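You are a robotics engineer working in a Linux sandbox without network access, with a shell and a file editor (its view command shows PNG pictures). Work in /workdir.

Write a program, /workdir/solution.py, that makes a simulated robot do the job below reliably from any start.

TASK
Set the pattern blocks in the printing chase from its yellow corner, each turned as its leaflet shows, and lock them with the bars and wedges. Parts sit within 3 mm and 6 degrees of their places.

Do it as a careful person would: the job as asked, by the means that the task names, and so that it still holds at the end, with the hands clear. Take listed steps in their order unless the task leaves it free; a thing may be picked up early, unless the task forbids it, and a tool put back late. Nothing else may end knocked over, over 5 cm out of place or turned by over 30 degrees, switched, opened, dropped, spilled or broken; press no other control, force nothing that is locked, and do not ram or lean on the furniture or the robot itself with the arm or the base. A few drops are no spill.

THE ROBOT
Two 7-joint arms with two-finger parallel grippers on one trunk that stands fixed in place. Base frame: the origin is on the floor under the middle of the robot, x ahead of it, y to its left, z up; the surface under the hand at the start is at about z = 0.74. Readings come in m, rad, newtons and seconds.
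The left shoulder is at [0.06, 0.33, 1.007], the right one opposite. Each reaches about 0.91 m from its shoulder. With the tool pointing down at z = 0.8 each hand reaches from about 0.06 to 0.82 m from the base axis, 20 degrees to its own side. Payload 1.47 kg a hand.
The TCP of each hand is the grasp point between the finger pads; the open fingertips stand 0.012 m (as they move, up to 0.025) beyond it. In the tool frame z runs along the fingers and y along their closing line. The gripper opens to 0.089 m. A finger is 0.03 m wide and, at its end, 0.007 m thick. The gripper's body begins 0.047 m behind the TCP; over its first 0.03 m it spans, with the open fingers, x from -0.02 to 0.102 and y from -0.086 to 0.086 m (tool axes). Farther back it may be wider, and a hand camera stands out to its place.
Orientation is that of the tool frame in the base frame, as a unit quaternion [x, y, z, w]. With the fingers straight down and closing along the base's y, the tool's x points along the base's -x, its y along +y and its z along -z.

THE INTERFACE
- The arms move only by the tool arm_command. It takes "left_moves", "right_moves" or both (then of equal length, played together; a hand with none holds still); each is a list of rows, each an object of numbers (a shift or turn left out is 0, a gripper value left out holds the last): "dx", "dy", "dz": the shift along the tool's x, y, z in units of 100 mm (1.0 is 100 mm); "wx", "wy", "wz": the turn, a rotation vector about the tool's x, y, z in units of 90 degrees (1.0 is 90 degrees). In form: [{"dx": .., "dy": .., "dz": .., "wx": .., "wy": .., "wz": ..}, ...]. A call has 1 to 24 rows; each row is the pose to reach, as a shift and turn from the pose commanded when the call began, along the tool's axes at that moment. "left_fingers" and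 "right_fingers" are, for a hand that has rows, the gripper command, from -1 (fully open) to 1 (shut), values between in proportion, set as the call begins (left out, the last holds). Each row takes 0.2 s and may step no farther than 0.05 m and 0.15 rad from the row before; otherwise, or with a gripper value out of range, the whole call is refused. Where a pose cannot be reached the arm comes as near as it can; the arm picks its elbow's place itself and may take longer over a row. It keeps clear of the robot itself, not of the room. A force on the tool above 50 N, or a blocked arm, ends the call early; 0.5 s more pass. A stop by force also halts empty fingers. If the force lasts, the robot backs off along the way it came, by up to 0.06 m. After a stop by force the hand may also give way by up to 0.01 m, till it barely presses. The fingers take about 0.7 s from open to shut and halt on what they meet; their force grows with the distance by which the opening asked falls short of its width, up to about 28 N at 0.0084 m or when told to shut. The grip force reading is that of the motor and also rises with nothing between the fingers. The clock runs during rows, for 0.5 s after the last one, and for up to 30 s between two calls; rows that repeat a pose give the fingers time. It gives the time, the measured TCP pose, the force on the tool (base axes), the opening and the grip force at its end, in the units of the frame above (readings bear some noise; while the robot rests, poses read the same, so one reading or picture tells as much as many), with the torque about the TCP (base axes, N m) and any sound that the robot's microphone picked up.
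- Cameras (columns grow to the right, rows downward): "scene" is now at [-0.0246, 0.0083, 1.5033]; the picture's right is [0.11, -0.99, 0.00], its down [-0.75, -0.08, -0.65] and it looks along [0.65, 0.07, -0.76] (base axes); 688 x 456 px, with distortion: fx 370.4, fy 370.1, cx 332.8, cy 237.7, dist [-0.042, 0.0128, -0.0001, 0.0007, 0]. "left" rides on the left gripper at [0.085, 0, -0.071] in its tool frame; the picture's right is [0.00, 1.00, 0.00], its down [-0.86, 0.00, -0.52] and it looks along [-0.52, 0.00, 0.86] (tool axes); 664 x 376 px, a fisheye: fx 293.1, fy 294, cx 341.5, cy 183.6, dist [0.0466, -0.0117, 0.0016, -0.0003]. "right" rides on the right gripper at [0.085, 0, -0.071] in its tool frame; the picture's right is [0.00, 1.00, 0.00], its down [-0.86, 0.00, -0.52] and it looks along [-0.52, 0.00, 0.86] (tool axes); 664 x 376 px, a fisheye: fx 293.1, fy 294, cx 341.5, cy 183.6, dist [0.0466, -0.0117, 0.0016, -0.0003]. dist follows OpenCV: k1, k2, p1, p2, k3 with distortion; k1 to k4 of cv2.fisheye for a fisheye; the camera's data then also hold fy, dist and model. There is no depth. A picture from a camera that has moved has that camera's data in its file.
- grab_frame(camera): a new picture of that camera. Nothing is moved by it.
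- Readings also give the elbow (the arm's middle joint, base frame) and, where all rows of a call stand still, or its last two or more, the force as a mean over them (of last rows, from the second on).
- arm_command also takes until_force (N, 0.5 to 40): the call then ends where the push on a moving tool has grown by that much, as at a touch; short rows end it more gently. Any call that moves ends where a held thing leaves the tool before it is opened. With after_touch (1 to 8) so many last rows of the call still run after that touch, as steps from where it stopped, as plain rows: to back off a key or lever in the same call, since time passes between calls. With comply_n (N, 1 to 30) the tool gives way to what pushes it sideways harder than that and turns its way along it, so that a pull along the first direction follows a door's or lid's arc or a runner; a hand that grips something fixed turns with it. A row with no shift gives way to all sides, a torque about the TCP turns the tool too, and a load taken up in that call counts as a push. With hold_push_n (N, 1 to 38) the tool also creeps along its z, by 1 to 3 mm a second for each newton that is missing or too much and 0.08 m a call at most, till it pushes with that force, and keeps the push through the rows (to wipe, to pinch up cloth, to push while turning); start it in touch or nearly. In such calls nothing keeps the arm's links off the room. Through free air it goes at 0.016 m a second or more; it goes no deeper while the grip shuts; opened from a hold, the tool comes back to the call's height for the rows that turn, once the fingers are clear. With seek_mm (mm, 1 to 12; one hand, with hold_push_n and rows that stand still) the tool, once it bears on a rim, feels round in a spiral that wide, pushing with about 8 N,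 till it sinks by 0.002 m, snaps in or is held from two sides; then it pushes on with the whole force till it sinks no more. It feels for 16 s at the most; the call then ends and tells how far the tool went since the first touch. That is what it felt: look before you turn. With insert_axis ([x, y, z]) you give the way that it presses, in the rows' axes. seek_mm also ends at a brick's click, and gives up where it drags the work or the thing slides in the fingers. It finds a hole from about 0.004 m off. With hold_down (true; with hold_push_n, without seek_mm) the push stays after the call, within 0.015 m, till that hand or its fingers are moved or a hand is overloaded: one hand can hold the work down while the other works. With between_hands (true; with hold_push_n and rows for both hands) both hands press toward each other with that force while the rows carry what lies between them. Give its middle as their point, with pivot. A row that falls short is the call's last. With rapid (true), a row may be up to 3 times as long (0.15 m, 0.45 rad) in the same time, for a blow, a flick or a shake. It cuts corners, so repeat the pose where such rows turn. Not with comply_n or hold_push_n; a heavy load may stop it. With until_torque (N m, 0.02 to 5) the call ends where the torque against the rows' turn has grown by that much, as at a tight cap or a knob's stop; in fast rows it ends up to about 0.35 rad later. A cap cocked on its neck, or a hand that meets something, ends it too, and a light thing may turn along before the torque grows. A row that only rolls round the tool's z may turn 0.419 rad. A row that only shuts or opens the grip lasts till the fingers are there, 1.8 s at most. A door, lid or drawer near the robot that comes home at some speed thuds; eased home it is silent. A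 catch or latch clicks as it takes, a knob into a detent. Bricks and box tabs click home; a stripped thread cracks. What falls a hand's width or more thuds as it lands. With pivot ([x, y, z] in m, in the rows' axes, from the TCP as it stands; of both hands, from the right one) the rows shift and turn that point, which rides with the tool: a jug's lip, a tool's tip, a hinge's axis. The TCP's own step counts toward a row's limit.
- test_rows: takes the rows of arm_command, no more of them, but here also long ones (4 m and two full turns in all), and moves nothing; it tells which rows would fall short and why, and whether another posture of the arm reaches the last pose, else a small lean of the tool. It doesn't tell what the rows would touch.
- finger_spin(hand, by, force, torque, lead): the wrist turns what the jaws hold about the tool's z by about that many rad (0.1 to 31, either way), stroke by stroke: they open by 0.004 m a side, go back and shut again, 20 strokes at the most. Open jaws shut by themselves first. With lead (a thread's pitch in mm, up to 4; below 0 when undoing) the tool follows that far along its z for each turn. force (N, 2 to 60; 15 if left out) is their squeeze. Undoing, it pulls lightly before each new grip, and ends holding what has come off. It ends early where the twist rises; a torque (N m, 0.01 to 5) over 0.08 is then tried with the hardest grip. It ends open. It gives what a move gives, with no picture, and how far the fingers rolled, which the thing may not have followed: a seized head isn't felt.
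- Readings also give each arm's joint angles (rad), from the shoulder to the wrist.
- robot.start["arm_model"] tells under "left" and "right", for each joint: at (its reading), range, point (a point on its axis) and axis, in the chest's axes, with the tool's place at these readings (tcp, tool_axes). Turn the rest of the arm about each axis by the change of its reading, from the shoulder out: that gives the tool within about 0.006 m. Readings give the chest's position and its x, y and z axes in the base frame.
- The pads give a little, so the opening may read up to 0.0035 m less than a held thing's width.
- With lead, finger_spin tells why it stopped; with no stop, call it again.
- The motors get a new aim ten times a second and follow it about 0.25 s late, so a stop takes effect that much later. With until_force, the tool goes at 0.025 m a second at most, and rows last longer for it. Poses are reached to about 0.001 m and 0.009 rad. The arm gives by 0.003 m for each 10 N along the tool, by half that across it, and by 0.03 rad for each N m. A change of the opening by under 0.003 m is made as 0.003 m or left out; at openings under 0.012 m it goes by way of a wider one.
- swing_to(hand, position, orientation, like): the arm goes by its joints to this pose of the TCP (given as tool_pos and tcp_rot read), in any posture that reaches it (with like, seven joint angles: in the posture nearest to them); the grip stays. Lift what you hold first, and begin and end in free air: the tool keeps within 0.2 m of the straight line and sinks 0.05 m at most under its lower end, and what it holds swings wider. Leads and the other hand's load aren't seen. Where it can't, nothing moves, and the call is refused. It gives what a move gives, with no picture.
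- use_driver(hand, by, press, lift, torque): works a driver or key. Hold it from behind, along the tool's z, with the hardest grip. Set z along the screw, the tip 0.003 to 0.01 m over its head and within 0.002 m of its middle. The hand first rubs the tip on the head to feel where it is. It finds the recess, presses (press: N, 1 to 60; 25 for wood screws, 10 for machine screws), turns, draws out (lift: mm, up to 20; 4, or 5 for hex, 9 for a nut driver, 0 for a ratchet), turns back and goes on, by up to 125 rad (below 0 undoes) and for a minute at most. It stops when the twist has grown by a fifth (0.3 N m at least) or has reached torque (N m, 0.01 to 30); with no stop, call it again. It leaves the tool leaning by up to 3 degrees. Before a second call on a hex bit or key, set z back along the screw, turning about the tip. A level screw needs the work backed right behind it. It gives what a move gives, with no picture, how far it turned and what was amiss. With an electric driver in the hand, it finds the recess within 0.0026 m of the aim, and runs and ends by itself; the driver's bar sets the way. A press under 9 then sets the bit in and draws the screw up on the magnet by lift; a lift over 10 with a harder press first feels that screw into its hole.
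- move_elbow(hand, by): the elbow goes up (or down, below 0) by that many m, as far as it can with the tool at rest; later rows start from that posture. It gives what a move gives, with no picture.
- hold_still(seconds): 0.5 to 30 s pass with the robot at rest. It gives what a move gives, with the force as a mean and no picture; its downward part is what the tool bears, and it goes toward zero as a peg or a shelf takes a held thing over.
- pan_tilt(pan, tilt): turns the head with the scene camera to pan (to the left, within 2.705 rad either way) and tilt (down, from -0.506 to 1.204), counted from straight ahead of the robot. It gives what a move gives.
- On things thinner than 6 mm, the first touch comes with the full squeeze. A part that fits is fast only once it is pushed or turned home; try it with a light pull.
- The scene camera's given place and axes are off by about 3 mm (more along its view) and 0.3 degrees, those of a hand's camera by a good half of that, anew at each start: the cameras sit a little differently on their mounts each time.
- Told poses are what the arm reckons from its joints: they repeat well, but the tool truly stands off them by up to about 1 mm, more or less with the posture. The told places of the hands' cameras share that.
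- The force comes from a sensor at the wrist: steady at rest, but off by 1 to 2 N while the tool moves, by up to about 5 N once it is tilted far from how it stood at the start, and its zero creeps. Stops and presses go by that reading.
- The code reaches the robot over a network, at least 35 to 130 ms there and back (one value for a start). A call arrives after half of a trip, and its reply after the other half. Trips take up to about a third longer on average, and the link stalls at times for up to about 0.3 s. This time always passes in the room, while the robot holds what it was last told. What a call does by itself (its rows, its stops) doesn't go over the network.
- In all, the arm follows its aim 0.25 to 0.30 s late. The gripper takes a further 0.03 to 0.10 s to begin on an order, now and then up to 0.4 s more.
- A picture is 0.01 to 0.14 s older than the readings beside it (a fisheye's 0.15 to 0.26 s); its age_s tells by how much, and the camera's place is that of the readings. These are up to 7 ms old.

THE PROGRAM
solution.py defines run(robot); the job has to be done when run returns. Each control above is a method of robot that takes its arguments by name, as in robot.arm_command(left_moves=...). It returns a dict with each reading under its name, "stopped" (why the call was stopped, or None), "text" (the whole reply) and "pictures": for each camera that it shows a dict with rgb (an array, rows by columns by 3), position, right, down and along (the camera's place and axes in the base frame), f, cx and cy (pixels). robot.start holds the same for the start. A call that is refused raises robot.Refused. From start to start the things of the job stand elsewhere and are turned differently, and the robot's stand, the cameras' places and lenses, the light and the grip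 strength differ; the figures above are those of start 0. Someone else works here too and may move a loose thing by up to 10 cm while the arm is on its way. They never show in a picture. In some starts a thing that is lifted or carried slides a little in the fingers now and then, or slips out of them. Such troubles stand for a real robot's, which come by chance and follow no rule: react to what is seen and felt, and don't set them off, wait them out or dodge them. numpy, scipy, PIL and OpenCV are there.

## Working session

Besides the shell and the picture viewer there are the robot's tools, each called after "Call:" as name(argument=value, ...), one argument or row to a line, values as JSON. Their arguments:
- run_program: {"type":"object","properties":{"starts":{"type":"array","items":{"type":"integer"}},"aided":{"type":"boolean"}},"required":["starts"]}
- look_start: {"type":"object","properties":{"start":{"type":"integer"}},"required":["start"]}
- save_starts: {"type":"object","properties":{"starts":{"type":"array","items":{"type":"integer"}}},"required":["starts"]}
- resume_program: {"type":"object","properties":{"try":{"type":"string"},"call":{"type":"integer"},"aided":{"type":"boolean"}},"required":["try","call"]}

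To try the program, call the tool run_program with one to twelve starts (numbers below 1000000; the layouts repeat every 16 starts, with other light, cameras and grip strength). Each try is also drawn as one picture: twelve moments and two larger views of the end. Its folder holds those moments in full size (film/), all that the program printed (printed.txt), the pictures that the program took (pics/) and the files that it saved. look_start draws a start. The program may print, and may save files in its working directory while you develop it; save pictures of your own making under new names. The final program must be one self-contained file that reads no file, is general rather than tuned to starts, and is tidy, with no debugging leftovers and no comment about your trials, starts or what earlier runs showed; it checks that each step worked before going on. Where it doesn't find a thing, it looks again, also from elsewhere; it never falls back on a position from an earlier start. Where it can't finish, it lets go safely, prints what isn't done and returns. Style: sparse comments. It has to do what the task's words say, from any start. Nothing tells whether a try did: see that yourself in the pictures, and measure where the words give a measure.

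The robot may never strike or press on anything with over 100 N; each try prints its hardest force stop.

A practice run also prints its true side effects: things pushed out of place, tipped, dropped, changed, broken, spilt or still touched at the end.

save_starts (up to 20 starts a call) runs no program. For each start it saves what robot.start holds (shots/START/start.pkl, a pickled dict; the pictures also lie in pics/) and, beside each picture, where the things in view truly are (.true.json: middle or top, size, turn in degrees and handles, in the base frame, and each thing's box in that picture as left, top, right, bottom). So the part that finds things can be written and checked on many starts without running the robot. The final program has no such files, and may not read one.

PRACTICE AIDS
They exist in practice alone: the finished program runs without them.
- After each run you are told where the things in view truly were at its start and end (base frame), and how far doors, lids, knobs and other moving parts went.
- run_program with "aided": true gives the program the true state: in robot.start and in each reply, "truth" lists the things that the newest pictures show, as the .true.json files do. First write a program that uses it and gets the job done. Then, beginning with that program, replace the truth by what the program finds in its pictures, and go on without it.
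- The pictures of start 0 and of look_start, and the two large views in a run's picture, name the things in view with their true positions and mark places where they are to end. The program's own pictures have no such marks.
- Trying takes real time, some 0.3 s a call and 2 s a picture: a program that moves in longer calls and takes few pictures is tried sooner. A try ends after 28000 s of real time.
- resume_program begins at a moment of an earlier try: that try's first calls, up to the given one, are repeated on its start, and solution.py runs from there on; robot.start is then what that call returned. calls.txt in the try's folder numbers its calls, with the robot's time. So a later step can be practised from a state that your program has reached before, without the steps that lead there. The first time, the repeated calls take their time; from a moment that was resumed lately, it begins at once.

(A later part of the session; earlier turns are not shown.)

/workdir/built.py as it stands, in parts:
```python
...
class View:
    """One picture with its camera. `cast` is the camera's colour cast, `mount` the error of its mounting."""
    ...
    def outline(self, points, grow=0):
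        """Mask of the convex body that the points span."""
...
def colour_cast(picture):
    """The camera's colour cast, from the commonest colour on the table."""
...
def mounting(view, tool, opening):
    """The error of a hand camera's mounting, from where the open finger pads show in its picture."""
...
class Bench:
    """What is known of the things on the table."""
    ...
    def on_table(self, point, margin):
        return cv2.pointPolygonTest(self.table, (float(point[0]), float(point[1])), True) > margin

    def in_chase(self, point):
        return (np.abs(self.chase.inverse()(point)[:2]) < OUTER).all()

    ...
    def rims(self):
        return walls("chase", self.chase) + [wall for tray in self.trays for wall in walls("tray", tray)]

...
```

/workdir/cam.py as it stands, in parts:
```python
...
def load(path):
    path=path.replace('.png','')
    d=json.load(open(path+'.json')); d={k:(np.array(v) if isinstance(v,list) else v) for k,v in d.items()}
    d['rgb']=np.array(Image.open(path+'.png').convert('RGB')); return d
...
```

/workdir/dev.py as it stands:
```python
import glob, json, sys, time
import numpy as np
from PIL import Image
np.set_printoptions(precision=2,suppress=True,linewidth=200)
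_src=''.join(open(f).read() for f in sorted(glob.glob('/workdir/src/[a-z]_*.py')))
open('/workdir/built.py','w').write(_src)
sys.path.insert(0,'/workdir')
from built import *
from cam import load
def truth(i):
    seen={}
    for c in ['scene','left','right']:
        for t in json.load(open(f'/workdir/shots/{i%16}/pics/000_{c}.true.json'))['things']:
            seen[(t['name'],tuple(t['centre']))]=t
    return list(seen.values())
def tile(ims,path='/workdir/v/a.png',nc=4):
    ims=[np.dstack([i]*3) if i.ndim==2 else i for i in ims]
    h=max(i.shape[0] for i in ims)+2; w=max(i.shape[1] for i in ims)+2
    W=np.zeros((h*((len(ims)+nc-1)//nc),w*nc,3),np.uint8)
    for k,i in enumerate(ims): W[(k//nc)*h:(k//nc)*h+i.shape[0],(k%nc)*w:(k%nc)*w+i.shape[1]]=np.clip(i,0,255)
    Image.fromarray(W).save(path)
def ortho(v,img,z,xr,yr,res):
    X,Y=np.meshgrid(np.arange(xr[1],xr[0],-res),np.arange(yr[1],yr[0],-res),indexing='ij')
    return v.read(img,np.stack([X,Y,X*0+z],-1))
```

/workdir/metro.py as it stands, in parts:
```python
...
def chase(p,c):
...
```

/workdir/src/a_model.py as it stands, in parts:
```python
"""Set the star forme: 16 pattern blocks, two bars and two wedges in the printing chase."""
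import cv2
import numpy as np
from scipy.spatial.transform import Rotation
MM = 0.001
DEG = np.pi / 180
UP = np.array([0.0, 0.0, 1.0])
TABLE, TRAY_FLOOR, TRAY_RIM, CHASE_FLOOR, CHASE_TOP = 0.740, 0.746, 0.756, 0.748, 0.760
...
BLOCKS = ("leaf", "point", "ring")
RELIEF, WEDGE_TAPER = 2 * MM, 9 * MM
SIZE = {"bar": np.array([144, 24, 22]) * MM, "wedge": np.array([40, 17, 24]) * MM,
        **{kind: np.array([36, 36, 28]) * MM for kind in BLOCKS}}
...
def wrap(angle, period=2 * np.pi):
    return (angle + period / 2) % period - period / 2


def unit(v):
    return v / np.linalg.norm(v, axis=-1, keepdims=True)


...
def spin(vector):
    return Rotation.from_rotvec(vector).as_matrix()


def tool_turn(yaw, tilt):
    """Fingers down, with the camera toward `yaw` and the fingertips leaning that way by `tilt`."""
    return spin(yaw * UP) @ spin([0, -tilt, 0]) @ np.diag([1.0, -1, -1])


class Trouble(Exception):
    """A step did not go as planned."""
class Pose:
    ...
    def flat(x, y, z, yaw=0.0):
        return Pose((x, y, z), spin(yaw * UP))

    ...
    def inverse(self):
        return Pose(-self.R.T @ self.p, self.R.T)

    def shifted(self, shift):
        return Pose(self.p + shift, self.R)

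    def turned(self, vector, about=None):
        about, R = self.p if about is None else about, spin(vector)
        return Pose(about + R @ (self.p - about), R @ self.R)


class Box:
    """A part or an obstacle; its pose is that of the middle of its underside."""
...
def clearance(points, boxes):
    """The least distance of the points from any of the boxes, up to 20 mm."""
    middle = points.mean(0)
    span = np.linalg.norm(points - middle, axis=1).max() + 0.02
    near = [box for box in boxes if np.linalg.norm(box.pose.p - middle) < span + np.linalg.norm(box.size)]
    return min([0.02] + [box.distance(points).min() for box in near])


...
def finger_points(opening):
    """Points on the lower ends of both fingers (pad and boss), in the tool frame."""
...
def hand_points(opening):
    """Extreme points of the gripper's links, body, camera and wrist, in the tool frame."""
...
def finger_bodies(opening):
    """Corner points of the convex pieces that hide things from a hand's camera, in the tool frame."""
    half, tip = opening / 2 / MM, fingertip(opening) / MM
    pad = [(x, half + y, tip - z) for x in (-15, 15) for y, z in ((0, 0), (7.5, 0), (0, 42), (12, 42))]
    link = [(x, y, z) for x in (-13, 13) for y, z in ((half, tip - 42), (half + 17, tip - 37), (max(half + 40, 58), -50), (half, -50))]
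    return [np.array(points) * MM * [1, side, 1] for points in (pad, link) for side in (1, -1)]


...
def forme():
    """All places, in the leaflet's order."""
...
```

```bash
cd /workdir && cat > src/f_hand.py <<'EOF'


OPEN = 0.0888


def heading(tool):
    return np.arctan2(tool.R[0, 1], -tool.R[1, 1])


def apart(a, b):
    """Distance and angle between two poses."""
    return np.linalg.norm(a.p - b.p), Rotation.from_matrix(a.R.T @ b.R).magnitude()


class Hand:
    """One arm with its gripper and camera. `aim` is the pose last commanded, `pose` the one read."""

    def __init__(self, robot, side):
        self.robot, self.side = robot, side
        self.sign = 1 if side == "left" else -1
        self.shoulder = np.array([0.06, 0.33 * self.sign, 1.007])
        self.home = Pose((0.45, 0.42 * self.sign, 0.98), tool_turn(0, 0.35))
        self.cast, self.mounts, self.camera = None, [], []
        self.held = self.grip = None
        self.read(robot.start)
        self.aim = self.pose

    def read(self, reply):
        self.pose = Pose(reply[f"{self.side}_tool_pos"], Rotation.from_quat(reply[f"{self.side}_tcp_rot"]).as_matrix())
        self.opening = reply[f"{self.side}_opening"]
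        self.force = np.array(reply[f"{self.side}_ft_force"])

    def bearing(self, tool):
        return np.arctan2(*(tool.p - self.shoulder)[1::-1])

    def twist(self, tool):
        return wrap(heading(tool) - self.bearing(tool))

    def slack(self, tool):
        """How far within the arm's reach a pose lies."""
        if abs(self.twist(tool)) > 2.7 or self.sign * tool.p[1] < -0.27:
            return -1.0
        way = self.shoulder - tool([0, 0, -0.247])
        along = way @ tool.R[:, 2]
        return 0.640 - np.hypot(np.sqrt(way @ way - along ** 2) - 0.076, along)

    def swivel(self, a, b):
        """The turn from one pose to another by the way that the wrist can take."""
        return self.bearing(b) + self.twist(b) - self.bearing(a) - self.twist(a)

    def between(self, a, b, shares):
        first, last = (spin(-heading(tool) * UP) @ tool.R for tool in (a, b))
        lean, turn = Rotation.from_matrix(first.T @ last).as_rotvec(), self.swivel(a, b)
        return [Pose(a.p + t * (b.p - a.p), spin((heading(a) + t * turn) * UP) @ first @ spin(t * lean)) for t in shares]

    def unfold(self):
        """Swing to the waiting place, in the posture that reaches the whole table."""
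        self.read(self.robot.swing_to(hand=self.side, position=self.home.p.tolist(), like=[0, 0.1, 0, 1.8, 0, 1.0, 0],
                                      orientation=Rotation.from_matrix(self.home.R).as_quat().tolist()))
        self.aim = self.home

    def play(self, poses, opening=None, guard=None):
        """Go through poses, one each row; False where the arm was stopped."""
        for first in range(0, len(poses), 20):
            rows, back = [], self.aim.inverse()
            for pose in poses[first:first + 20]:
                step = back * pose
                values = np.r_[step.p / 0.1, Rotation.from_matrix(step.R).as_rotvec() / (90 * DEG)]
                rows.append(dict(zip(("dx", "dy", "dz", "wx", "wy", "wz"), values.tolist())))
            call = {f"{self.side}_moves": rows}
            if opening is not None and first == 0:
                call[f"{self.side}_fingers"] = float(np.clip(1 - 2 * opening / OPEN, -1, 1))
            if guard:
                call["until_force"] = guard
            reply = self.robot.arm_command(**call)
            self.read(reply)
            self.aim = pose
            if reply["stopped"] or "out of reach" in reply["text"]:
                self.aim = self.pose
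                if reply["stopped"]:
                    return False
                distance, angle = apart(self.pose, pose)
                if distance > 4 * MM or angle > 3 * DEG:
                    raise Trouble(f"the {self.side} hand could not reach")
        return True

    def move(self, *goals, opening=None, rest=0):
        """Move briskly through free air."""
        poses, last = [], self.aim
        for goal in goals:
            distance, angle = apart(last, goal)
            turn = abs(self.swivel(last, goal))
            size = max(distance / 0.04, np.hypot(turn, apart(last.turned(self.swivel(last, goal) * UP), goal)[1]) / 0.135)
            t = np.linspace(0, 1, int(1.25 * size + np.sqrt(distance / 0.03)) + 2)[1:]
            poses += self.between(last, goal, t * (0.5 + 1.5 * t - t * t))
            last = goal
        if not self.play(poses + [last] * rest, opening):
            raise Trouble(f"the {self.side} hand was stopped on its way")

    def feel(self, goal, guard, fine=4 * MM):
        """Move gently, the last stretch slowest, till the goal or a touch. Gives the distance left."""
        distance, angle = apart(self.aim, goal)
        marks = np.r_[np.arange(0, min(fine, distance), 1.3 * MM), np.arange(fine, distance, 4.5 * MM)]
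        shares = np.union1d(1 - marks / max(distance, 1e-9), np.linspace(1, 0, int(angle / (2 * DEG)) + 1, endpoint=False))
        if self.play(self.between(self.aim, goal, shares), guard=guard):
            return 0.0
        return np.linalg.norm(goal.p - self.pose.p)

    def set_fingers(self, opening):
        self.play([self.aim] * 2, opening)

    def look(self):
        """A picture with the fingers masked; `view.tool` is the tool's pose in it."""
        reply = self.robot.grab_frame(camera=self.side)
        picture = reply["pictures"][self.side]
        if self.cast is None:
            self.cast = colour_cast(picture)
        told = View(picture, self.cast)
        self.camera.append(self.pose.inverse() * told.pose)
        camera = Pose(np.median([c.p for c in self.camera], 0), Rotation.from_matrix([c.R for c in self.camera]).mean().as_matrix())
        told.tool = told.pose * camera.inverse()
        if self.opening > OPEN - MM and len(self.mounts) < 7:
            mount = mounting(told, told.tool, OPEN)
            self.mounts += [mount.p] if mount else []
        view = told
        view.pose = told.pose * Pose(np.median(self.mounts, 0) if self.mounts else (0, 0, 0))
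        for body in finger_bodies(self.opening):
            view.seen[view.outline(view.tool(body), 1)] = 0
        return view
EOF
cat > src/g_plan.py <<'EOF'


CARRY = 0.798
TILTS = np.array([20, 30, 10, 0, 38]) * DEG
ALONG_ROW, DOWN_COLUMN = np.array([1.0, 0, 0]), np.array([0, -1.0, 0])

Grip = namedtuple("Grip", "pose width merit")
Step = namedtuple("Step", "pose guard leeway")
Plan = namedtuple("Plan", "score hand part grip place slot")


def body_height(kind):
    return SIZE[kind][2] - RELIEF * (kind in BLOCKS)


@functools.cache
def grips(kind):
    """Ways to hold a part by its top, as poses of the tool in the part's frame."""
    depths = {"bar": (5.5, 4), "wedge": (7.5, 5.5)}.get(kind, (11, 8))
    found, width = [], SIZE[kind][1]
    for yaw, tilt, depth in itertools.product(np.arange(0, 360, 90 if kind in BLOCKS else 180) * DEG, TILTS, depths):
        turn, forward = tool_turn(yaw, tilt), spin(yaw * UP)[:, 0]
        points = finger_points(width) @ turn.T
        rise = body_height(kind) - depth * MM - points[:, 2].min()
        low = points[points[:, 2] + rise < SIZE[kind][2]] @ forward
        for bias in (0, -2.5, 2.5) if kind in BLOCKS else (0,):
            pose = Pose(rise * UP + forward * (bias * MM - (low.min() + low.max()) / 2), turn)
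            ideal = 20 * DEG if kind in BLOCKS else 10 * DEG
            found.append(Grip(pose, width, -1.5 * abs(tilt - ideal) - 0.5 * (depth != depths[0]) - 0.02 * abs(bias)))
    return found


def closing_axis(place, grip):
    """The chase's axis along which the fingers close, and the other one; both lead away from the yellow corner."""
    return (ALONG_ROW, DOWN_COLUMN) if abs((place * grip).R[0, 1]) > 0.7 else (DOWN_COLUMN, ALONG_ROW)


def block_route(slot, grip):
    """Down a finger's room away from the next block, then sideways up to the other neighbour."""
    side, edge = closing_axis(slot.pose, grip)
    beside_block = slot.across if side is ALONG_ROW else slot.down
    start = slot.pose.shifted(side * (17 * MM if beside_block else 3 * MM) + edge * 3 * MM + 0.7 * MM * UP)
    if slot.across == slot.down == 3:
        over = (CHASE_TOP - CHASE_FLOOR + MM) * UP
        touch = start.shifted(over - 4.2 * MM * edge)
        return [Step(start.shifted(over), 4, 2 * MM), Step(touch, 2.5, 4 * MM), Step(touch.shifted(-over), 5, 15 * MM)]
    touch = start.shifted(-4.2 * MM * edge)
    steps = [Step(start, 4, 3 * MM), Step(touch, 2.5, 5 * MM)]
    return steps + [Step(touch.shifted(-4.2 * MM * side), 2.5, 5 * MM)] * (not beside_block)


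def dip_route(slot, place, grip):
    """One end first, up to the end of the recess, then level, as low as the fingers can go."""
    length, width, _ = SIZE[slot.kind]
    sink, gap, floor = (6 * MM, 3 * MM, 27.5 * MM) if slot.kind == "bar" else (3.5 * MM, 2 * MM, 23.5 * MM)
    ahead = place.R[:, 0] * np.sign(grip.R[0, 0])
    level = place.shifted(UP * max(MM, place.p[2] + floor - (place * grip)(finger_points(width))[:, 2].min()))
    end = place.p + ahead * length / 2
    dipped = place.turned(np.cross(UP, ahead) * np.arcsin((sink + 3 * MM) / length), end)
    dipped = dipped.shifted(UP * (CHASE_TOP - CHASE_FLOOR - sink))
    dipped = dipped.shifted(UP * max(0, place.p[2] + floor - (dipped * grip)(finger_points(width))[:, 2].min()))
    over = ahead * 1.2 * MM
    return [Step(dipped.shifted(-gap * ahead), 4, 1.5 * MM), Step(dipped.shifted(over), 2.5, gap + 2 * MM),
            Step(level.shifted(over + ahead * 0.3 * MM), 6, 6 * MM)]


class Planner:
    """Chooses hands, grips and paths. `snags` are tool poses at which something has gone wrong."""

    def __init__(self, bench, hands):
        self.bench, self.hands, self.snags = bench, hands, []

    def route(self, kind, place, slot, grip):
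        """The steps that bring a part to a place: a slot's, in the chase's frame, or a free one on the table."""
        if slot is None:
            return [Step(place.shifted(-MM * UP), 3, 5 * MM)]
        steps = block_route(slot, grip) if kind in BLOCKS else dip_route(slot, place, grip)
        return [step._replace(pose=self.bench.chase * step.pose) for step in steps]

    def leaflet_room(self, tool, opening, held=None):
        points = tool(hand_points(opening))
        return clearance(points if held is None else np.vstack([points, held]), [self.bench.leaflet])

    def ease(self, hand, tools):
        """Merit of a hand for these poses, or None where one is out of its reach."""
        slack = min(hand.slack(tool) for tool in tools)
        if slack < 0:
            return None
        snags = sum(hand is other and distance < 0.025 and angle < 8 * DEG
                    for other, snag in self.snags for distance, angle in [min(apart(snag, tool) for tool in tools)])
        return min(slack, 0.03) / 0.04 - snags

    def effort(self, hand, tool):
        return np.linalg.norm(tool.p - hand.aim.p) + 0.15 * abs(hand.swivel(hand.aim, tool))

    def pick_room(self, part, grip):
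        """The best opening for a pick and the room that the fingers then have."""
        tool, boxes = part.pose * grip.pose, self.bench.rims() + self.bench.others(part)
        if self.leaflet_room(tool, OPEN) < 6 * MM:
            return -1.0, 0.0
        shut = clearance(tool(finger_points(grip.width)), boxes)
        return max((min(spare / 2 - 0.5 * MM, shut, clearance(tool(finger_points(grip.width + spare)), boxes)), grip.width + spare)
                   for spare in (9 * MM, 6.5 * MM, 4.5 * MM))

    def place_room(self, kind, steps, slot, grip, part=None):
        """The room that the fingers have along a route, and the tool's poses."""
        width, tools = SIZE[kind][1], [step.pose * grip for step in steps]
        others = self.bench.others(part)
        if slot is not None and kind not in BLOCKS:
            others = [other for other in others if not self.bench.in_chase(other.pose.p)]
        boxes = others + (self.bench.rims() if kind in BLOCKS else [])
        room = min(clearance(tool(finger_points(opening)), boxes) for tool in tools for opening in (width, width + 5 * MM))
        if self.leaflet_room(tools[0], width + 5 * MM) < 6 * MM:
            room = -1.0
        return room, tools + [self.over(tools[0], steps[0].pose)]

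    def over(self, tool, part):
        """The tool's pose with the part raised to carrying height."""
        return tool.shifted(UP * (CARRY - part.p[2]))

    def placings(self, kind, places, slot, hands):
        """For each grip and hand the best place, as {(grip's index, hand): (merit, place)}."""
        best = {}
        for (index, grip), place in itertools.product(enumerate(grips(kind)), places):
            steps = self.route(kind, place, slot, grip.pose)
            if max(hand.slack(steps[0].pose * grip.pose) for hand in hands) < 0:
                continue
            room, tools = self.place_room(kind, steps, slot, grip.pose)
            for hand in hands if room > 0.3 * MM else ():
                ease = self.ease(hand, tools)
                if ease is not None:
                    merit = ease + min(room, 2.5 * MM) / (2.5 * MM) + grip.merit
                    best[index, hand] = max(best.get((index, hand), (-np.inf,)), (merit, place), key=lambda pair: pair[0])
        return best

    def transfer(self, parts, placings, slot=None):
        """The best plan that takes one of the parts to one of the placings, or None."""
        plans = []
        for part in parts:
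            rooms = {}
            for (index, hand), (merit, place) in placings.items():
                grip = grips(part.kind)[index]
                tool = part.pose * grip.pose
                above = self.over(tool, part.pose)
                ease = self.ease(hand, [tool, above])
                if ease is None:
                    continue
                if index not in rooms:
                    rooms[index] = self.pick_room(part, grip)[0]
                if rooms[index] > 0.5 * MM:
                    end = (place if slot is None else self.bench.chase * place) * grip.pose
                    effort = self.effort(hand, above) + 0.1 * abs(hand.swivel(tool, end))
                    plans.append(Plan(merit + ease + min(rooms[index], 3 * MM) / (2 * MM) - effort, hand, part, grip, place, slot))
        return max(plans, key=lambda plan: plan.score, default=None)

    def free_spot(self, kind, part=None):
        """The free place on the table that lies nearest to both shoulders' middle reach."""
        boxes, radius = self.bench.rims() + self.bench.others(part), SIZE[kind][0] / 2 + 0.012
        ring = radius * np.array([(np.cos(t), np.sin(t), 0) for t in np.arange(16) * np.pi / 8])
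        disc = np.vstack([ring, ring / 2, [(0, 0, 0)]]) + 8 * MM * UP
        spots = [np.array([x, y, TABLE]) for x in np.arange(0.35, 0.56, 0.02) for y in np.arange(-0.3, 0.31, 0.02)]
        for spot in sorted(spots, key=lambda spot: np.hypot(spot[0] - 0.45, 0.6 * spot[1])):
            if self.bench.on_table(spot, radius + 0.02) and clearance(spot + disc, boxes) >= 0.02:
                return spot
        raise Trouble("there is no free place on the table")

    def spots(self, kind, part=None):
        spot = self.free_spot(kind, part)
        return [Pose.flat(*spot, yaw) for yaw in np.arange(0, 360, 45) * DEG]

    def plan(self, slot, parts):
        """A plan to fill a slot with one of the parts, or one that sets it down for a better grip."""
        places = [slot.pose] + [slot.pose.turned(np.pi * UP)] * (slot.kind not in BLOCKS)
        placings = self.placings(slot.kind, places, slot, self.hands)
        if not placings:
            raise Trouble(f"no hand can reach the place of the {slot.name}")
        direct = self.transfer(parts, placings, slot)
        if direct is not None and direct.score > 1.5:
            return direct
        onward = [(self.transfer([Box(slot.kind, spot)], placings, slot), spot) for spot in self.spots(slot.kind)]
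        onward = sorted([(plan.score, spot) for plan, spot in onward if plan], key=lambda pair: -pair[0])
        good = [spot for score, spot in onward if score > onward[0][0] - 0.4]
        detour = self.transfer(parts, self.placings(slot.kind, good, None, self.hands)) if good else None
        if direct is not None and (detour is None or direct.score > min(detour.score, onward[0][0]) - 1.2):
            return direct
        return detour

    def stance(self, place_tool, ideal_tilt, yaws):
        """The best hand and pose for work with shut fingers; `place_tool` gives poses and merits for a turn of the tool."""
        options = []
        for yaw, tilt in itertools.product(yaws, TILTS):
            for tools, merit in place_tool(tool_turn(yaw, tilt)):
                if self.leaflet_room(tools[0], 0) > 6 * MM:
                    for hand in self.hands:
                        ease = self.ease(hand, tools + [tools[0].shifted(0.04 * UP)])
                        if ease is not None:
                            options.append((merit + ease - abs(tilt - ideal_tilt) - 3 * self.effort(hand, tools[0]), hand, tools))
        if not options:
            raise Trouble("no hand can get at the part")
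        return max(options, key=lambda option: option[0])[1:]

    def push(self, part, way, distance):
        """A hand with the first and last poses of its tool for pushing a block with the back of its shut fingers."""
        boxes, sideways = self.bench.rims() + self.bench.others(part), np.cross(UP, way)
        back = part.pose.p + way * (((part.points(2) - part.pose.p) @ way).min())

        def place_tool(turn):
            points = finger_points(0) @ turn.T
            boss = np.abs(points @ way) > 8 * MM
            rise = part.size[2] + 1.5 * MM - points[boss, 2].min()
            low = points[points[:, 2] + rise < part.size[2]] @ sideways
            for bias in np.array([0, -3, 3]) * MM:
                start = Pose(back + rise * UP - 10 * MM * way + sideways * (bias - (low.min() + low.max()) / 2), turn)
                end = start.shifted(way * (distance + 5 * MM))
                room = min(clearance(tool(finger_points(0)), boxes) for tool in (start, end))
                if room > 0.3 * MM:
                    yield [start, end], min(room, 3 * MM) / (3 * MM) - 30 * abs(bias)

        return self.stance(place_tool, 20 * DEG, np.arctan2(way[1], way[0]) + np.array([90, -90]) * DEG)

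    def press(self, top, yaw):
        """A hand and the pose in which its shut fingers touch a point from above."""
        def place_tool(turn):
            points = finger_points(0) @ turn.T
            yield [Pose(top - points[points[:, 2] < points[:, 2].min() + 0.2 * MM].mean(0), turn)], 0.0

        hand, (tool,) = self.stance(place_tool, 0.0, yaw + np.array([0, np.pi]))
        return hand, tool

    def vantage(self, hand, point, height):
        """A pose from which a hand's camera looks down on a point, or as near to it as the hand can get."""
        tool = Pose((point[0] - 0.04, point[1], height), tool_turn(0, 0.5))
        inward = unit(([0.35, 0.2 * hand.sign, height] - tool.p) + 1e-6)
        for _ in range(60):
            if hand.slack(tool) > 0.01 and self.leaflet_room(tool, OPEN) > 0.019:
                break
            tool = tool.shifted(0.01 * inward)
        return tool

    def path(self, hand, goal):
        """Waypoints to a goal that keep within reach and away from the leaflet."""
        def worst(tools):
            rooms = [self.leaflet_room(tool, OPEN, hand.held and Box(hand.held, tool * hand.grip.inverse()).points()) for tool in tools]
            return min(min(rooms) - 6 * MM, min(hand.slack(tool) for tool in tools))

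        options, bound = [], min(0, worst([hand.aim, goal])) - MM
        for pull in (0, 0.03, 0.07, 0.12, 0.2):
            vias = [tool.shifted(pull * unit((hand.shoulder - tool.p) * [1, 0.5, 0])) for tool in (hand.aim, goal)] * (pull > 0)
            stops = [hand.aim] + vias + [goal]
            room = worst([tool for a, b in zip(stops, stops[1:]) for tool in hand.between(a, b, np.linspace(0, 1, 9))])
            if room >= bound:
                return stops[1:]
            options.append((room, stops[1:]))
        return max(options, key=lambda option: option[0])[1]
EOF
python3 - <<'EOF'
s=open('/workdir/src/a_model.py').read()
s=s.replace('import cv2\n','import functools\nimport itertools\nfrom collections import namedtuple\n\nimport cv2\n',1)
open('/workdir/src/a_model.py','w').write(s)
EOF
cat > t11.py <<'EOF'
from dev import *
import pickle
class R: start=pickle.load(open('shots/0/start.pkl','rb'))
hands=[Hand(R,'left'),Hand(R,'right')]
for h in hands: h.aim=h.home
for i in range(16):
    d=pickle.load(open(f'shots/{i}/start.pkl','rb')); p=d['pictures']['scene']
    tc=[t for t in truth(i) if 'chase' in t['name']][0]
    try: B=Bench(View(p,colour_cast(p)))
    except Trouble as e: print(i,e); continue
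    ch=Pose.flat(*tc['centre'][:2],TABLE,tc['yaw']*DEG); dd=(ch.p-B.chase.p); B.chase=ch
    if np.linalg.norm(dd)<0.03: B.leaflet.pose=B.leaflet.pose.shifted(dd)
    P=Planner(B,hands); out=[]; t0=time.time()
    for slot in forme():
        places=[slot.pose]+[slot.pose.turned(np.pi*UP)]*(slot.kind not in BLOCKS)
        pl=P.placings(slot.kind,places,slot,hands)
        ks={(round(heading(grips(slot.kind)[k].pose)/DEG)%360) for k,h in pl}
        out.append(f"{len(ks)}" if slot.kind in BLOCKS else f" {slot.kind[0]}:{max([m for m,_ in pl.values()],default=-9):.1f}")
        B.parts.append(Box(slot.kind,ch*slot.pose))
    print(i,tc['centre'][:2],tc['yaw'],(dd*1000).round(),len(B.trays),round(B.leaflet.pose([-0.155,0,0.02])[0],3),''.join(out),round(time.time()-t0,1))
EOF
python3 t11.py
```

```text
0 [0.614, 0.005] -179.0 [-1. -1.  0.] 2 0.805 3444444444443444 b:1.8 b:1.8 w:1.8 w:1.8 5.4
1 [0.604, 0.065] 166.0 [2. 7. 0.] 2 0.803 4444444434443344 b:1.8 b:1.8 w:1.8 w:1.8 5.0
2 [0.66, 0.051] -178.0 [-7.  0.  0.] 2 0.813 3344344423442334 b:1.8 b:1.8 w:1.8 w:1.8 4.6
3 [0.705, 0.021] -92.0 [-8. -3.  0.] 2 0.857 1111333333343344 b:1.5 b:1.8 w:1.5 w:1.8 3.6
4 [0.603, -0.038] 167.0 [ -1. -11.   0.] 2 0.804 4444444444444444 b:1.8 b:1.8 w:1.8 w:1.8 5.4
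5 [0.622, 0.056] -89.0 [-15.   1.   0.] 2 0.807 3344334434444444 b:1.8 b:1.8 w:1.8 w:1.8 4.6
6 [0.677, 0.012] -77.0 [-2.  4.  0.] 1 0.854 4222443344434444 b:1.8 b:1.8 w:1.5 w:1.8 3.8
7 [0.646, -0.031] -93.0 [-0.  2.  0.] 2 0.805 3343344344444444 b:1.8 b:1.8 w:1.8 w:1.8 4.8
8 [0.643, 0.061] 175.0 [-8. -1.  0.] 2 1.032 3444334433443334 b:1.8 b:1.8 w:1.8 w:1.8 3.8
9 [0.623, 0.084] -88.0 [-2.  2.  0.] 2 0.803 3334334434443444 b:1.8 b:1.8 w:1.8 w:1.8 3.9
10 [0.639, 0.06] -97.0 [ 7. -4.  0.] 2 0.812 3333333434443444 b:1.8 b:1.8 w:1.8 w:1.8 4.4
11 [0.625, 0.059] -87.0 [-3.  3.  0.] 2 0.807 3343344434444444 b:1.8 b:1.8 w:1.8 w:1.8 4.8
12 [0.645, 0.125] 3.0 [ 3. -1.  0.] 2 0.852 3333433344334443 b:1.8 b:1.8 w:1.5 w:1.8 4.7
13 [0.593, 0.053] 87.0 [-1. -4.  0.] 2 0.804 4444444444444443 b:1.8 b:1.8 w:1.8 w:1.6 5.3
14 [0.601, 0.071] -92.0 [-1.  3.  0.] 2 0.808 3334334434444444 b:1.8 b:1.8 w:1.8 w:1.8 4.5
15 [0.676, 0.006] -98.0 [-4.  1.  0.] 2 0.858 1222333433443444 b:1.8 b:1.8 w:1.8 w:1.8 3.8
```

```bash
cd /workdir && wc -l src/*.py && cat src/a_model.py src/b_view.py
```

```text
  230 src/a_model.py
   84 src/b_view.py
  149 src/c_fit.py
   89 src/d_find.py
  117 src/e_bench.py
  129 src/f_hand.py
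  254 src/g_plan.py
 1052 total
"""Set the star forme: 16 pattern blocks, two bars and two wedges in the printing chase."""
import functools
import itertools
from collections import namedtuple

import cv2
import numpy as np
from scipy.spatial.transform import Rotation

MM = 0.001
DEG = np.pi / 180
UP = np.array([0.0, 0.0, 1.0])

TABLE, TRAY_FLOOR, TRAY_RIM, CHASE_FLOOR, CHASE_TOP = 0.740, 0.746, 0.756, 0.748, 0.760
TRAY_HALF, RIM_WIDTH = np.array([0.130, 0.125]), 0.005
LEAFLET_WIDTH, LEAFLET_HEIGHT, LEAFLET_LEAN = 0.43, 0.31, 0.58

# The chase's frame is that of the leaflet's view from above: yellow corner at -x, +y.
OUTER, INNER, SLOT, POCKET, STEP = 104 * MM, 92 * MM, 80 * MM, 94.5 * MM, 53 * MM
POCKET_MID, POCKET_HALF = 19.6 * MM, 20.35 * MM
PITCH = 36.1 * MM

BLOCKS = ("leaf", "point", "ring")
RELIEF, WEDGE_TAPER = 2 * MM, 9 * MM
SIZE = {"bar": np.array([144, 24, 22]) * MM, "wedge": np.array([40, 17, 24]) * MM,
        **{kind: np.array([36, 36, 28]) * MM for kind in BLOCKS}}
COUNT = {"leaf": 4, "point": 8, "ring": 4, "bar": 2, "wedge": 2}

# The leaflet's pattern, with the corner that holds the stem, the red right angle or the ring's centre.
PATTERN = [
    ["leaf SE", "point SW", "point SE", "leaf SW"],
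    ["point NE", "ring SE", "ring SW", "point NW"],
    ["point SE", "ring NE", "ring NW", "point SW"],
    ["leaf NE", "point NW", "point NE", "leaf NW"],
]
CORNER_TURN = {"SW": 0.0, "SE": 90 * DEG, "NE": 180 * DEG, "NW": -90 * DEG}


def wrap(angle, period=2 * np.pi):
    return (angle + period / 2) % period - period / 2


def unit(v):
    return v / np.linalg.norm(v, axis=-1, keepdims=True)


def ramp(x, zero, one):
    return np.clip((x - zero) / (one - zero), 0, 1)


def spin(vector):
    return Rotation.from_rotvec(vector).as_matrix()


def tool_turn(yaw, tilt):
    """Fingers down, with the camera toward `yaw` and the fingertips leaning that way by `tilt`."""
    return spin(yaw * UP) @ spin([0, -tilt, 0]) @ np.diag([1.0, -1, -1])


class Trouble(Exception):
    """A step did not go as planned."""


class Pose:
    def __init__(self, p=(0, 0, 0), R=None):
        self.p = np.array(p, float)
        self.R = np.eye(3) if R is None else R

    @staticmethod
    def flat(x, y, z, yaw=0.0):
        return Pose((x, y, z), spin(yaw * UP))

    @property
    def yaw(self):
        return np.arctan2(self.R[1, 0], self.R[0, 0])

    @property
    def lean(self):
        return np.arccos(np.clip(self.R[2, 2], -1, 1))

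    def __call__(self, points):
        return np.asarray(points) @ self.R.T + self.p

    def __mul__(self, other):
        return Pose(self(other.p), self.R @ other.R)

    def inverse(self):
        return Pose(-self.R.T @ self.p, self.R.T)

    def shifted(self, shift):
        return Pose(self.p + shift, self.R)

    def turned(self, vector, about=None):
        about, R = self.p if about is None else about, spin(vector)
        return Pose(about + R @ (self.p - about), R @ self.R)


class Box:
    """A part or an obstacle; its pose is that of the middle of its underside."""

    def __init__(self, kind, pose, size=None):
        self.kind, self.pose = kind, pose
        self.size = SIZE[kind] if size is None else np.array(size)

    @property
    def centre(self):
        return self.pose([0, 0, self.size[2] / 2])

    @property
    def top(self):
        return self.pose([0, 0, self.size[2]])

    def points(self, n=5):
        t = np.linspace(-0.5, 0.5, n)
        grid = np.stack(np.meshgrid(t, [-0.5, 0.5], [0, 1]), -1).reshape(-1, 3)
        return self.pose(grid * self.size)

    def distance(self, points):
        """Distance of points from the box, negative inside."""
        q = np.abs(self.pose.inverse()(points) - [0, 0, self.size[2] / 2]) - self.size / 2
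        return np.linalg.norm(np.maximum(q, 0), axis=-1) + np.minimum(q.max(-1), 0)


def clearance(points, boxes):
    """The least distance of the points from any of the boxes, up to 20 mm."""
    middle = points.mean(0)
    span = np.linalg.norm(points - middle, axis=1).max() + 0.02
    near = [box for box in boxes if np.linalg.norm(box.pose.p - middle) < span + np.linalg.norm(box.size)]
    return min([0.02] + [box.distance(points).min() for box in near])


def patch(x0, x1, y0, y1):
    return np.array([(x0, y0), (x1, y0), (x1, y1), (x0, y1)])


def rectangle(a, b):
    return patch(-a, a, -b, b)


def motif_outlines(kind):
    """Counter-clockwise outlines of a block's relief, with its marked corner at -x, -y."""
    if kind == "point":
        return [np.array([(-16.8, -16.8), (16.8, -16.8), (-16.8, 16.8)]) * MM]
    if kind == "ring":
        t = np.linspace(0, np.pi / 2, 13)
        arc = np.stack([np.cos(t), np.sin(t)], 1)
        return [(np.vstack([[0, 0], 11 * arc]) - 17) * MM, (np.vstack([31.5 * arc, 20 * arc[::-1]]) - 17) * MM]
    along = [-22.5, -13, -8, -4, 0, 4, 8, 13, 21.3]
    across = [1.6, 1.6, 6.9, 9.6, 10.6, 10.2, 8.7, 5.8, 0.1]
    half = np.stack([along, across], 1)
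    return [np.vstack([half * [1, -1], half[::-1]]) @ spin(45 * DEG * UP)[:2, :2].T * MM]


def chase_outlines():
    near, far = POCKET_MID + POCKET_HALF, POCKET_MID - POCKET_HALF
    side = [(SLOT, INNER), (SLOT, near), (POCKET, near), (POCKET, far), (SLOT, far), (SLOT, -STEP)]
    inner = [(-INNER, INNER)] + side + [(STEP, -STEP)] + [(-y, -x) for x, y in side[::-1]]
    return [rectangle(OUTER, OUTER), np.array(inner)]


def yellow_mark():
    return [patch(-OUTER, -INNER, OUTER - 0.05, INNER), patch(-OUTER, 0.05 - OUTER, INNER, OUTER)]


def walls(kind, pose):
    """The raised rim of a tray or the chase, as boxes."""
    if kind == "tray":
        (a, b), height = TRAY_HALF, TRAY_RIM - TABLE
        spans = [(-a, a, -b, RIM_WIDTH - b), (-a, a, b - RIM_WIDTH, b),
                 (-a, RIM_WIDTH - a, -b, b), (a - RIM_WIDTH, a, -b, b)]
    else:
        height = CHASE_TOP - TABLE
        spans = [(-OUTER, -INNER, -OUTER, OUTER), (-OUTER, OUTER, INNER, OUTER), (SLOT, OUTER, -OUTER, OUTER),
                 (-OUTER, OUTER, -OUTER, -SLOT), (STEP, OUTER, -OUTER, -STEP)]
    return [Box("wall", pose * Pose(((x0 + x1) / 2, (y0 + y1) / 2, 0)), (x1 - x0, y1 - y0, height))
            for x0, x1, y0, y1 in spans]


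def fingertip(opening):
    """How far the fingertips stand beyond the TCP."""
    return np.interp(opening / MM, [0, 13, 22, 36, 45, 53, 67, 89], [25.1, 25.4, 25.3, 24.6, 23.6, 22.4, 19.4, 12.3]) * MM


def finger_points(opening):
    """Points on the lower ends of both fingers (pad and boss), in the tool frame."""
    pad = [(x, z) for x in (-15, 15) for z in (3, 6, 9, 12, 15, 18, 22)] + [(x, 0) for x in range(-12, 13, 4)]
    pad += [(-14.1, 0.9), (14.1, 0.9)]
    boss = [(8 * np.sin(t), 15.5 - 8 * np.cos(t)) for t in np.linspace(-np.pi / 2, np.pi / 2, 7)] + [(-8, 22), (8, 22)]
    half = [(x, y, -z) for x, z in pad for y in (0, 3.5, 7)] + [(x, 12.5, -z) for x, z in boss]
    half = np.array(half) * MM + [0, opening / 2, fingertip(opening)]
    return np.vstack([half, half * [1, -1, 1]])


def hand_points(opening):
    """Extreme points of the gripper's links, body, camera and wrist, in the tool frame."""
    knuckle = max(0.055, opening / 2 + 0.042)
    half = [(0, knuckle, -0.045), (0, knuckle, -0.075), (0.025, 0.05, -0.047), (-0.025, 0.05, -0.047),
            (0.102, 0.02, -0.055), (0.11, 0.02, -0.085), (-0.06, 0.03, -0.10), (0.05, 0.06, -0.17), (-0.05, 0.06, -0.17)]
    half = np.array(half)
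    return np.vstack([half, half * [1, -1, 1], finger_points(opening)[::7]])


def finger_bodies(opening):
    """Corner points of the convex pieces that hide things from a hand's camera, in the tool frame."""
    half, tip = opening / 2 / MM, fingertip(opening) / MM
    pad = [(x, half + y, tip - z) for x in (-15, 15) for y, z in ((0, 0), (7.5, 0), (0, 42), (12, 42))]
    link = [(x, y, z) for x in (-13, 13) for y, z in ((half, tip - 42), (half + 17, tip - 37), (max(half + 40, 58), -50), (half, -50))]
    return [np.array(points) * MM * [1, side, 1] for points in (pad, link) for side in (1, -1)]


class Slot:
    """A place in the chase. `across` and `down` count the blocks between it and the yellow corner."""

    def __init__(self, name, kind, x, y, yaw, across=0, down=0):
        self.name, self.kind, self.across, self.down = name, kind, across, down
        self.pose = Pose.flat(x, y, CHASE_FLOOR - TABLE, yaw)


def forme():
    """All places, in the leaflet's order."""
    slots = []
    for row, line in enumerate(PATTERN):
        for column, entry in enumerate(line):
            kind, corner = entry.split()
            x, y = (column + 0.5) * PITCH - INNER, INNER - (row + 0.5) * PITCH
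            slots.append(Slot(f"{kind} block {row + 1},{column + 1}", kind, x, y, CORNER_TURN[corner], column, row))
    for kind, out in (("bar", (4 * PITCH - INNER + SLOT) / 2), ("wedge", POCKET - SIZE["wedge"][1] / 2 - 0.5 * MM)):
        slots.append(Slot(f"first {kind}", kind, out, POCKET_MID, 90 * DEG))
        slots.append(Slot(f"second {kind}", kind, -POCKET_MID, -out, 180 * DEG))
    return slots


TABLE_CHROMA = np.array([-0.16, 0.13])
# Mixes of red, green and blue in which a thing stands out from what lies round it.
MIXES = {"leaf": (-1, 1, 0), "ring": (-0.7, 0, 0.7), "point": (0.6, -1, 0), "wood": (0.8, 0, -0.8),
         "dark": (-0.5, -0.5, -0.5), "light": (0.5, 0.5, 0.5)}


class View:
    """One picture with its camera. `cast` is the camera's colour cast, `mount` the error of its mounting."""

    def __init__(self, picture, cast=(0, 0), mount=Pose()):
        self.picture = picture
        axes = np.stack([picture["right"], picture["down"], picture["along"]], 1)
        self.pose = Pose(picture["position"], axes) * mount
        self.raw = np.asarray(picture["rgb"], np.float32)
        self.rgb = self.raw * np.exp([-cast[0], 0, -cast[1]]).astype(np.float32)
        r, g, b = np.log(cv2.GaussianBlur(self.rgb, (0, 0), 0.7) + 3).transpose(2, 0, 1)
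        self.red, self.blue, self.light = r - g, b - g, g
        self.colours = {}
        self.level = np.median(self.rgb[::8, ::8]) + 15
        self.seen = np.zeros(g.shape, np.float32)
        self.seen[3:-3, 3:-3] = 1
        if picture["model"] == "fisheye":
            rows, columns = np.indices(g.shape)
            self.seen[(np.hypot(columns - picture["cx"], rows - picture["cy"]) > 305) | (rows > 354)] = 0

    def project(self, points):
        p, k = self.picture, self.picture["dist"]
        x, y, z = np.moveaxis((np.asarray(points) - self.pose.p) @ self.pose.R, -1, 0)
        if p["model"] == "fisheye":
            radius = np.maximum(np.hypot(x, y), 1e-9)
            angle = np.minimum(np.arctan2(radius, z), 1.5)
            scale = angle * np.polyval([k[3], k[2], k[1], k[0], 1], angle ** 2) / radius
            u, v = x * scale, y * scale
        else:
            x, y = x / np.maximum(z, 1e-3), y / np.maximum(z, 1e-3)
            r2 = np.minimum(x * x + y * y, 2)
            scale = np.polyval([k[4], k[1], k[0], 1], r2)
            u = x * scale + 2 * k[2] * x * y + k[3] * (r2 + 2 * x * x)
            v = y * scale + 2 * k[3] * x * y + k[2] * (r2 + 2 * y * y)
        return np.stack([p["cx"] + p["f"] * u, p["cy"] + p.get("fy", p["f"]) * v], -1)

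    def at(self, image, pixels):
        pixels = np.asarray(pixels, np.float32)
        flat = pixels.reshape(-1, 1, 2) if pixels.ndim != 3 else pixels
        values = cv2.remap(image, flat, None, cv2.INTER_LINEAR)
        return values.reshape(pixels.shape[:-1] + image.shape[2:])

    def read(self, image, points):
        return self.at(image, self.project(points))

    def outline(self, points, grow=0):
        """Mask of the convex body that the points span."""
        a, b = np.triu_indices(len(points), 1)
        t = np.linspace(0, 1, 7)[:, None, None]
        pixels = self.project(points[a] * t + points[b] * (1 - t)).reshape(-1, 2)
        hull = cv2.convexHull(np.round(np.clip(pixels, -2000, 2000)).astype(np.int32))
        mask = cv2.fillConvexPoly(np.zeros(self.seen.shape, np.uint8), hull, 1)
        return cv2.dilate(mask, np.ones((2 * grow + 1,) * 2, np.uint8)) > 0

    def colour(self, kind):
        """How well each pixel's colour suits a kind of thing, from 0 to 1."""
        if kind not in self.colours:
            self.colours[kind] = self.match(kind).astype(np.float32)
        return self.colours[kind]

    def match(self, kind):
        a, b = self.red, self.blue
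        if kind == "leaf":
            return ramp(a, 0.0, -0.15) * ramp(b, -0.1, -0.25)
        if kind == "ring":
            return ramp(b, 0.2, 0.33) * ramp(b + a, 0.03, 0.15)
        if kind == "point":
            return ramp(a + 0.8 * b, 0.3, 0.55) * ramp(a, 0.45, 0.65)
        if kind == "bar":
            return ramp(a, 0.02, 0.1) * ramp(a, 0.8, 0.6) * ramp(b + 0.9 * a, -0.06, 0.04)
        if kind == "wedge":
            return np.maximum(ramp(-b - 1.5 * a, 0.28, 0.45) * ramp(a, -0.15, -0.05), ramp(self.raw[..., 1], 224, 238))
        if kind == "wood":
            return ramp(a - b, 0.1, 0.4)
        if kind == "yellow":
            return ramp(-b - 1.5 * a, 0.3, 0.55) * ramp(a, -0.15, -0.05)
        return ramp(b - a, 0.1, 0.2) * ramp(b - a, 0.55, 0.42)
```

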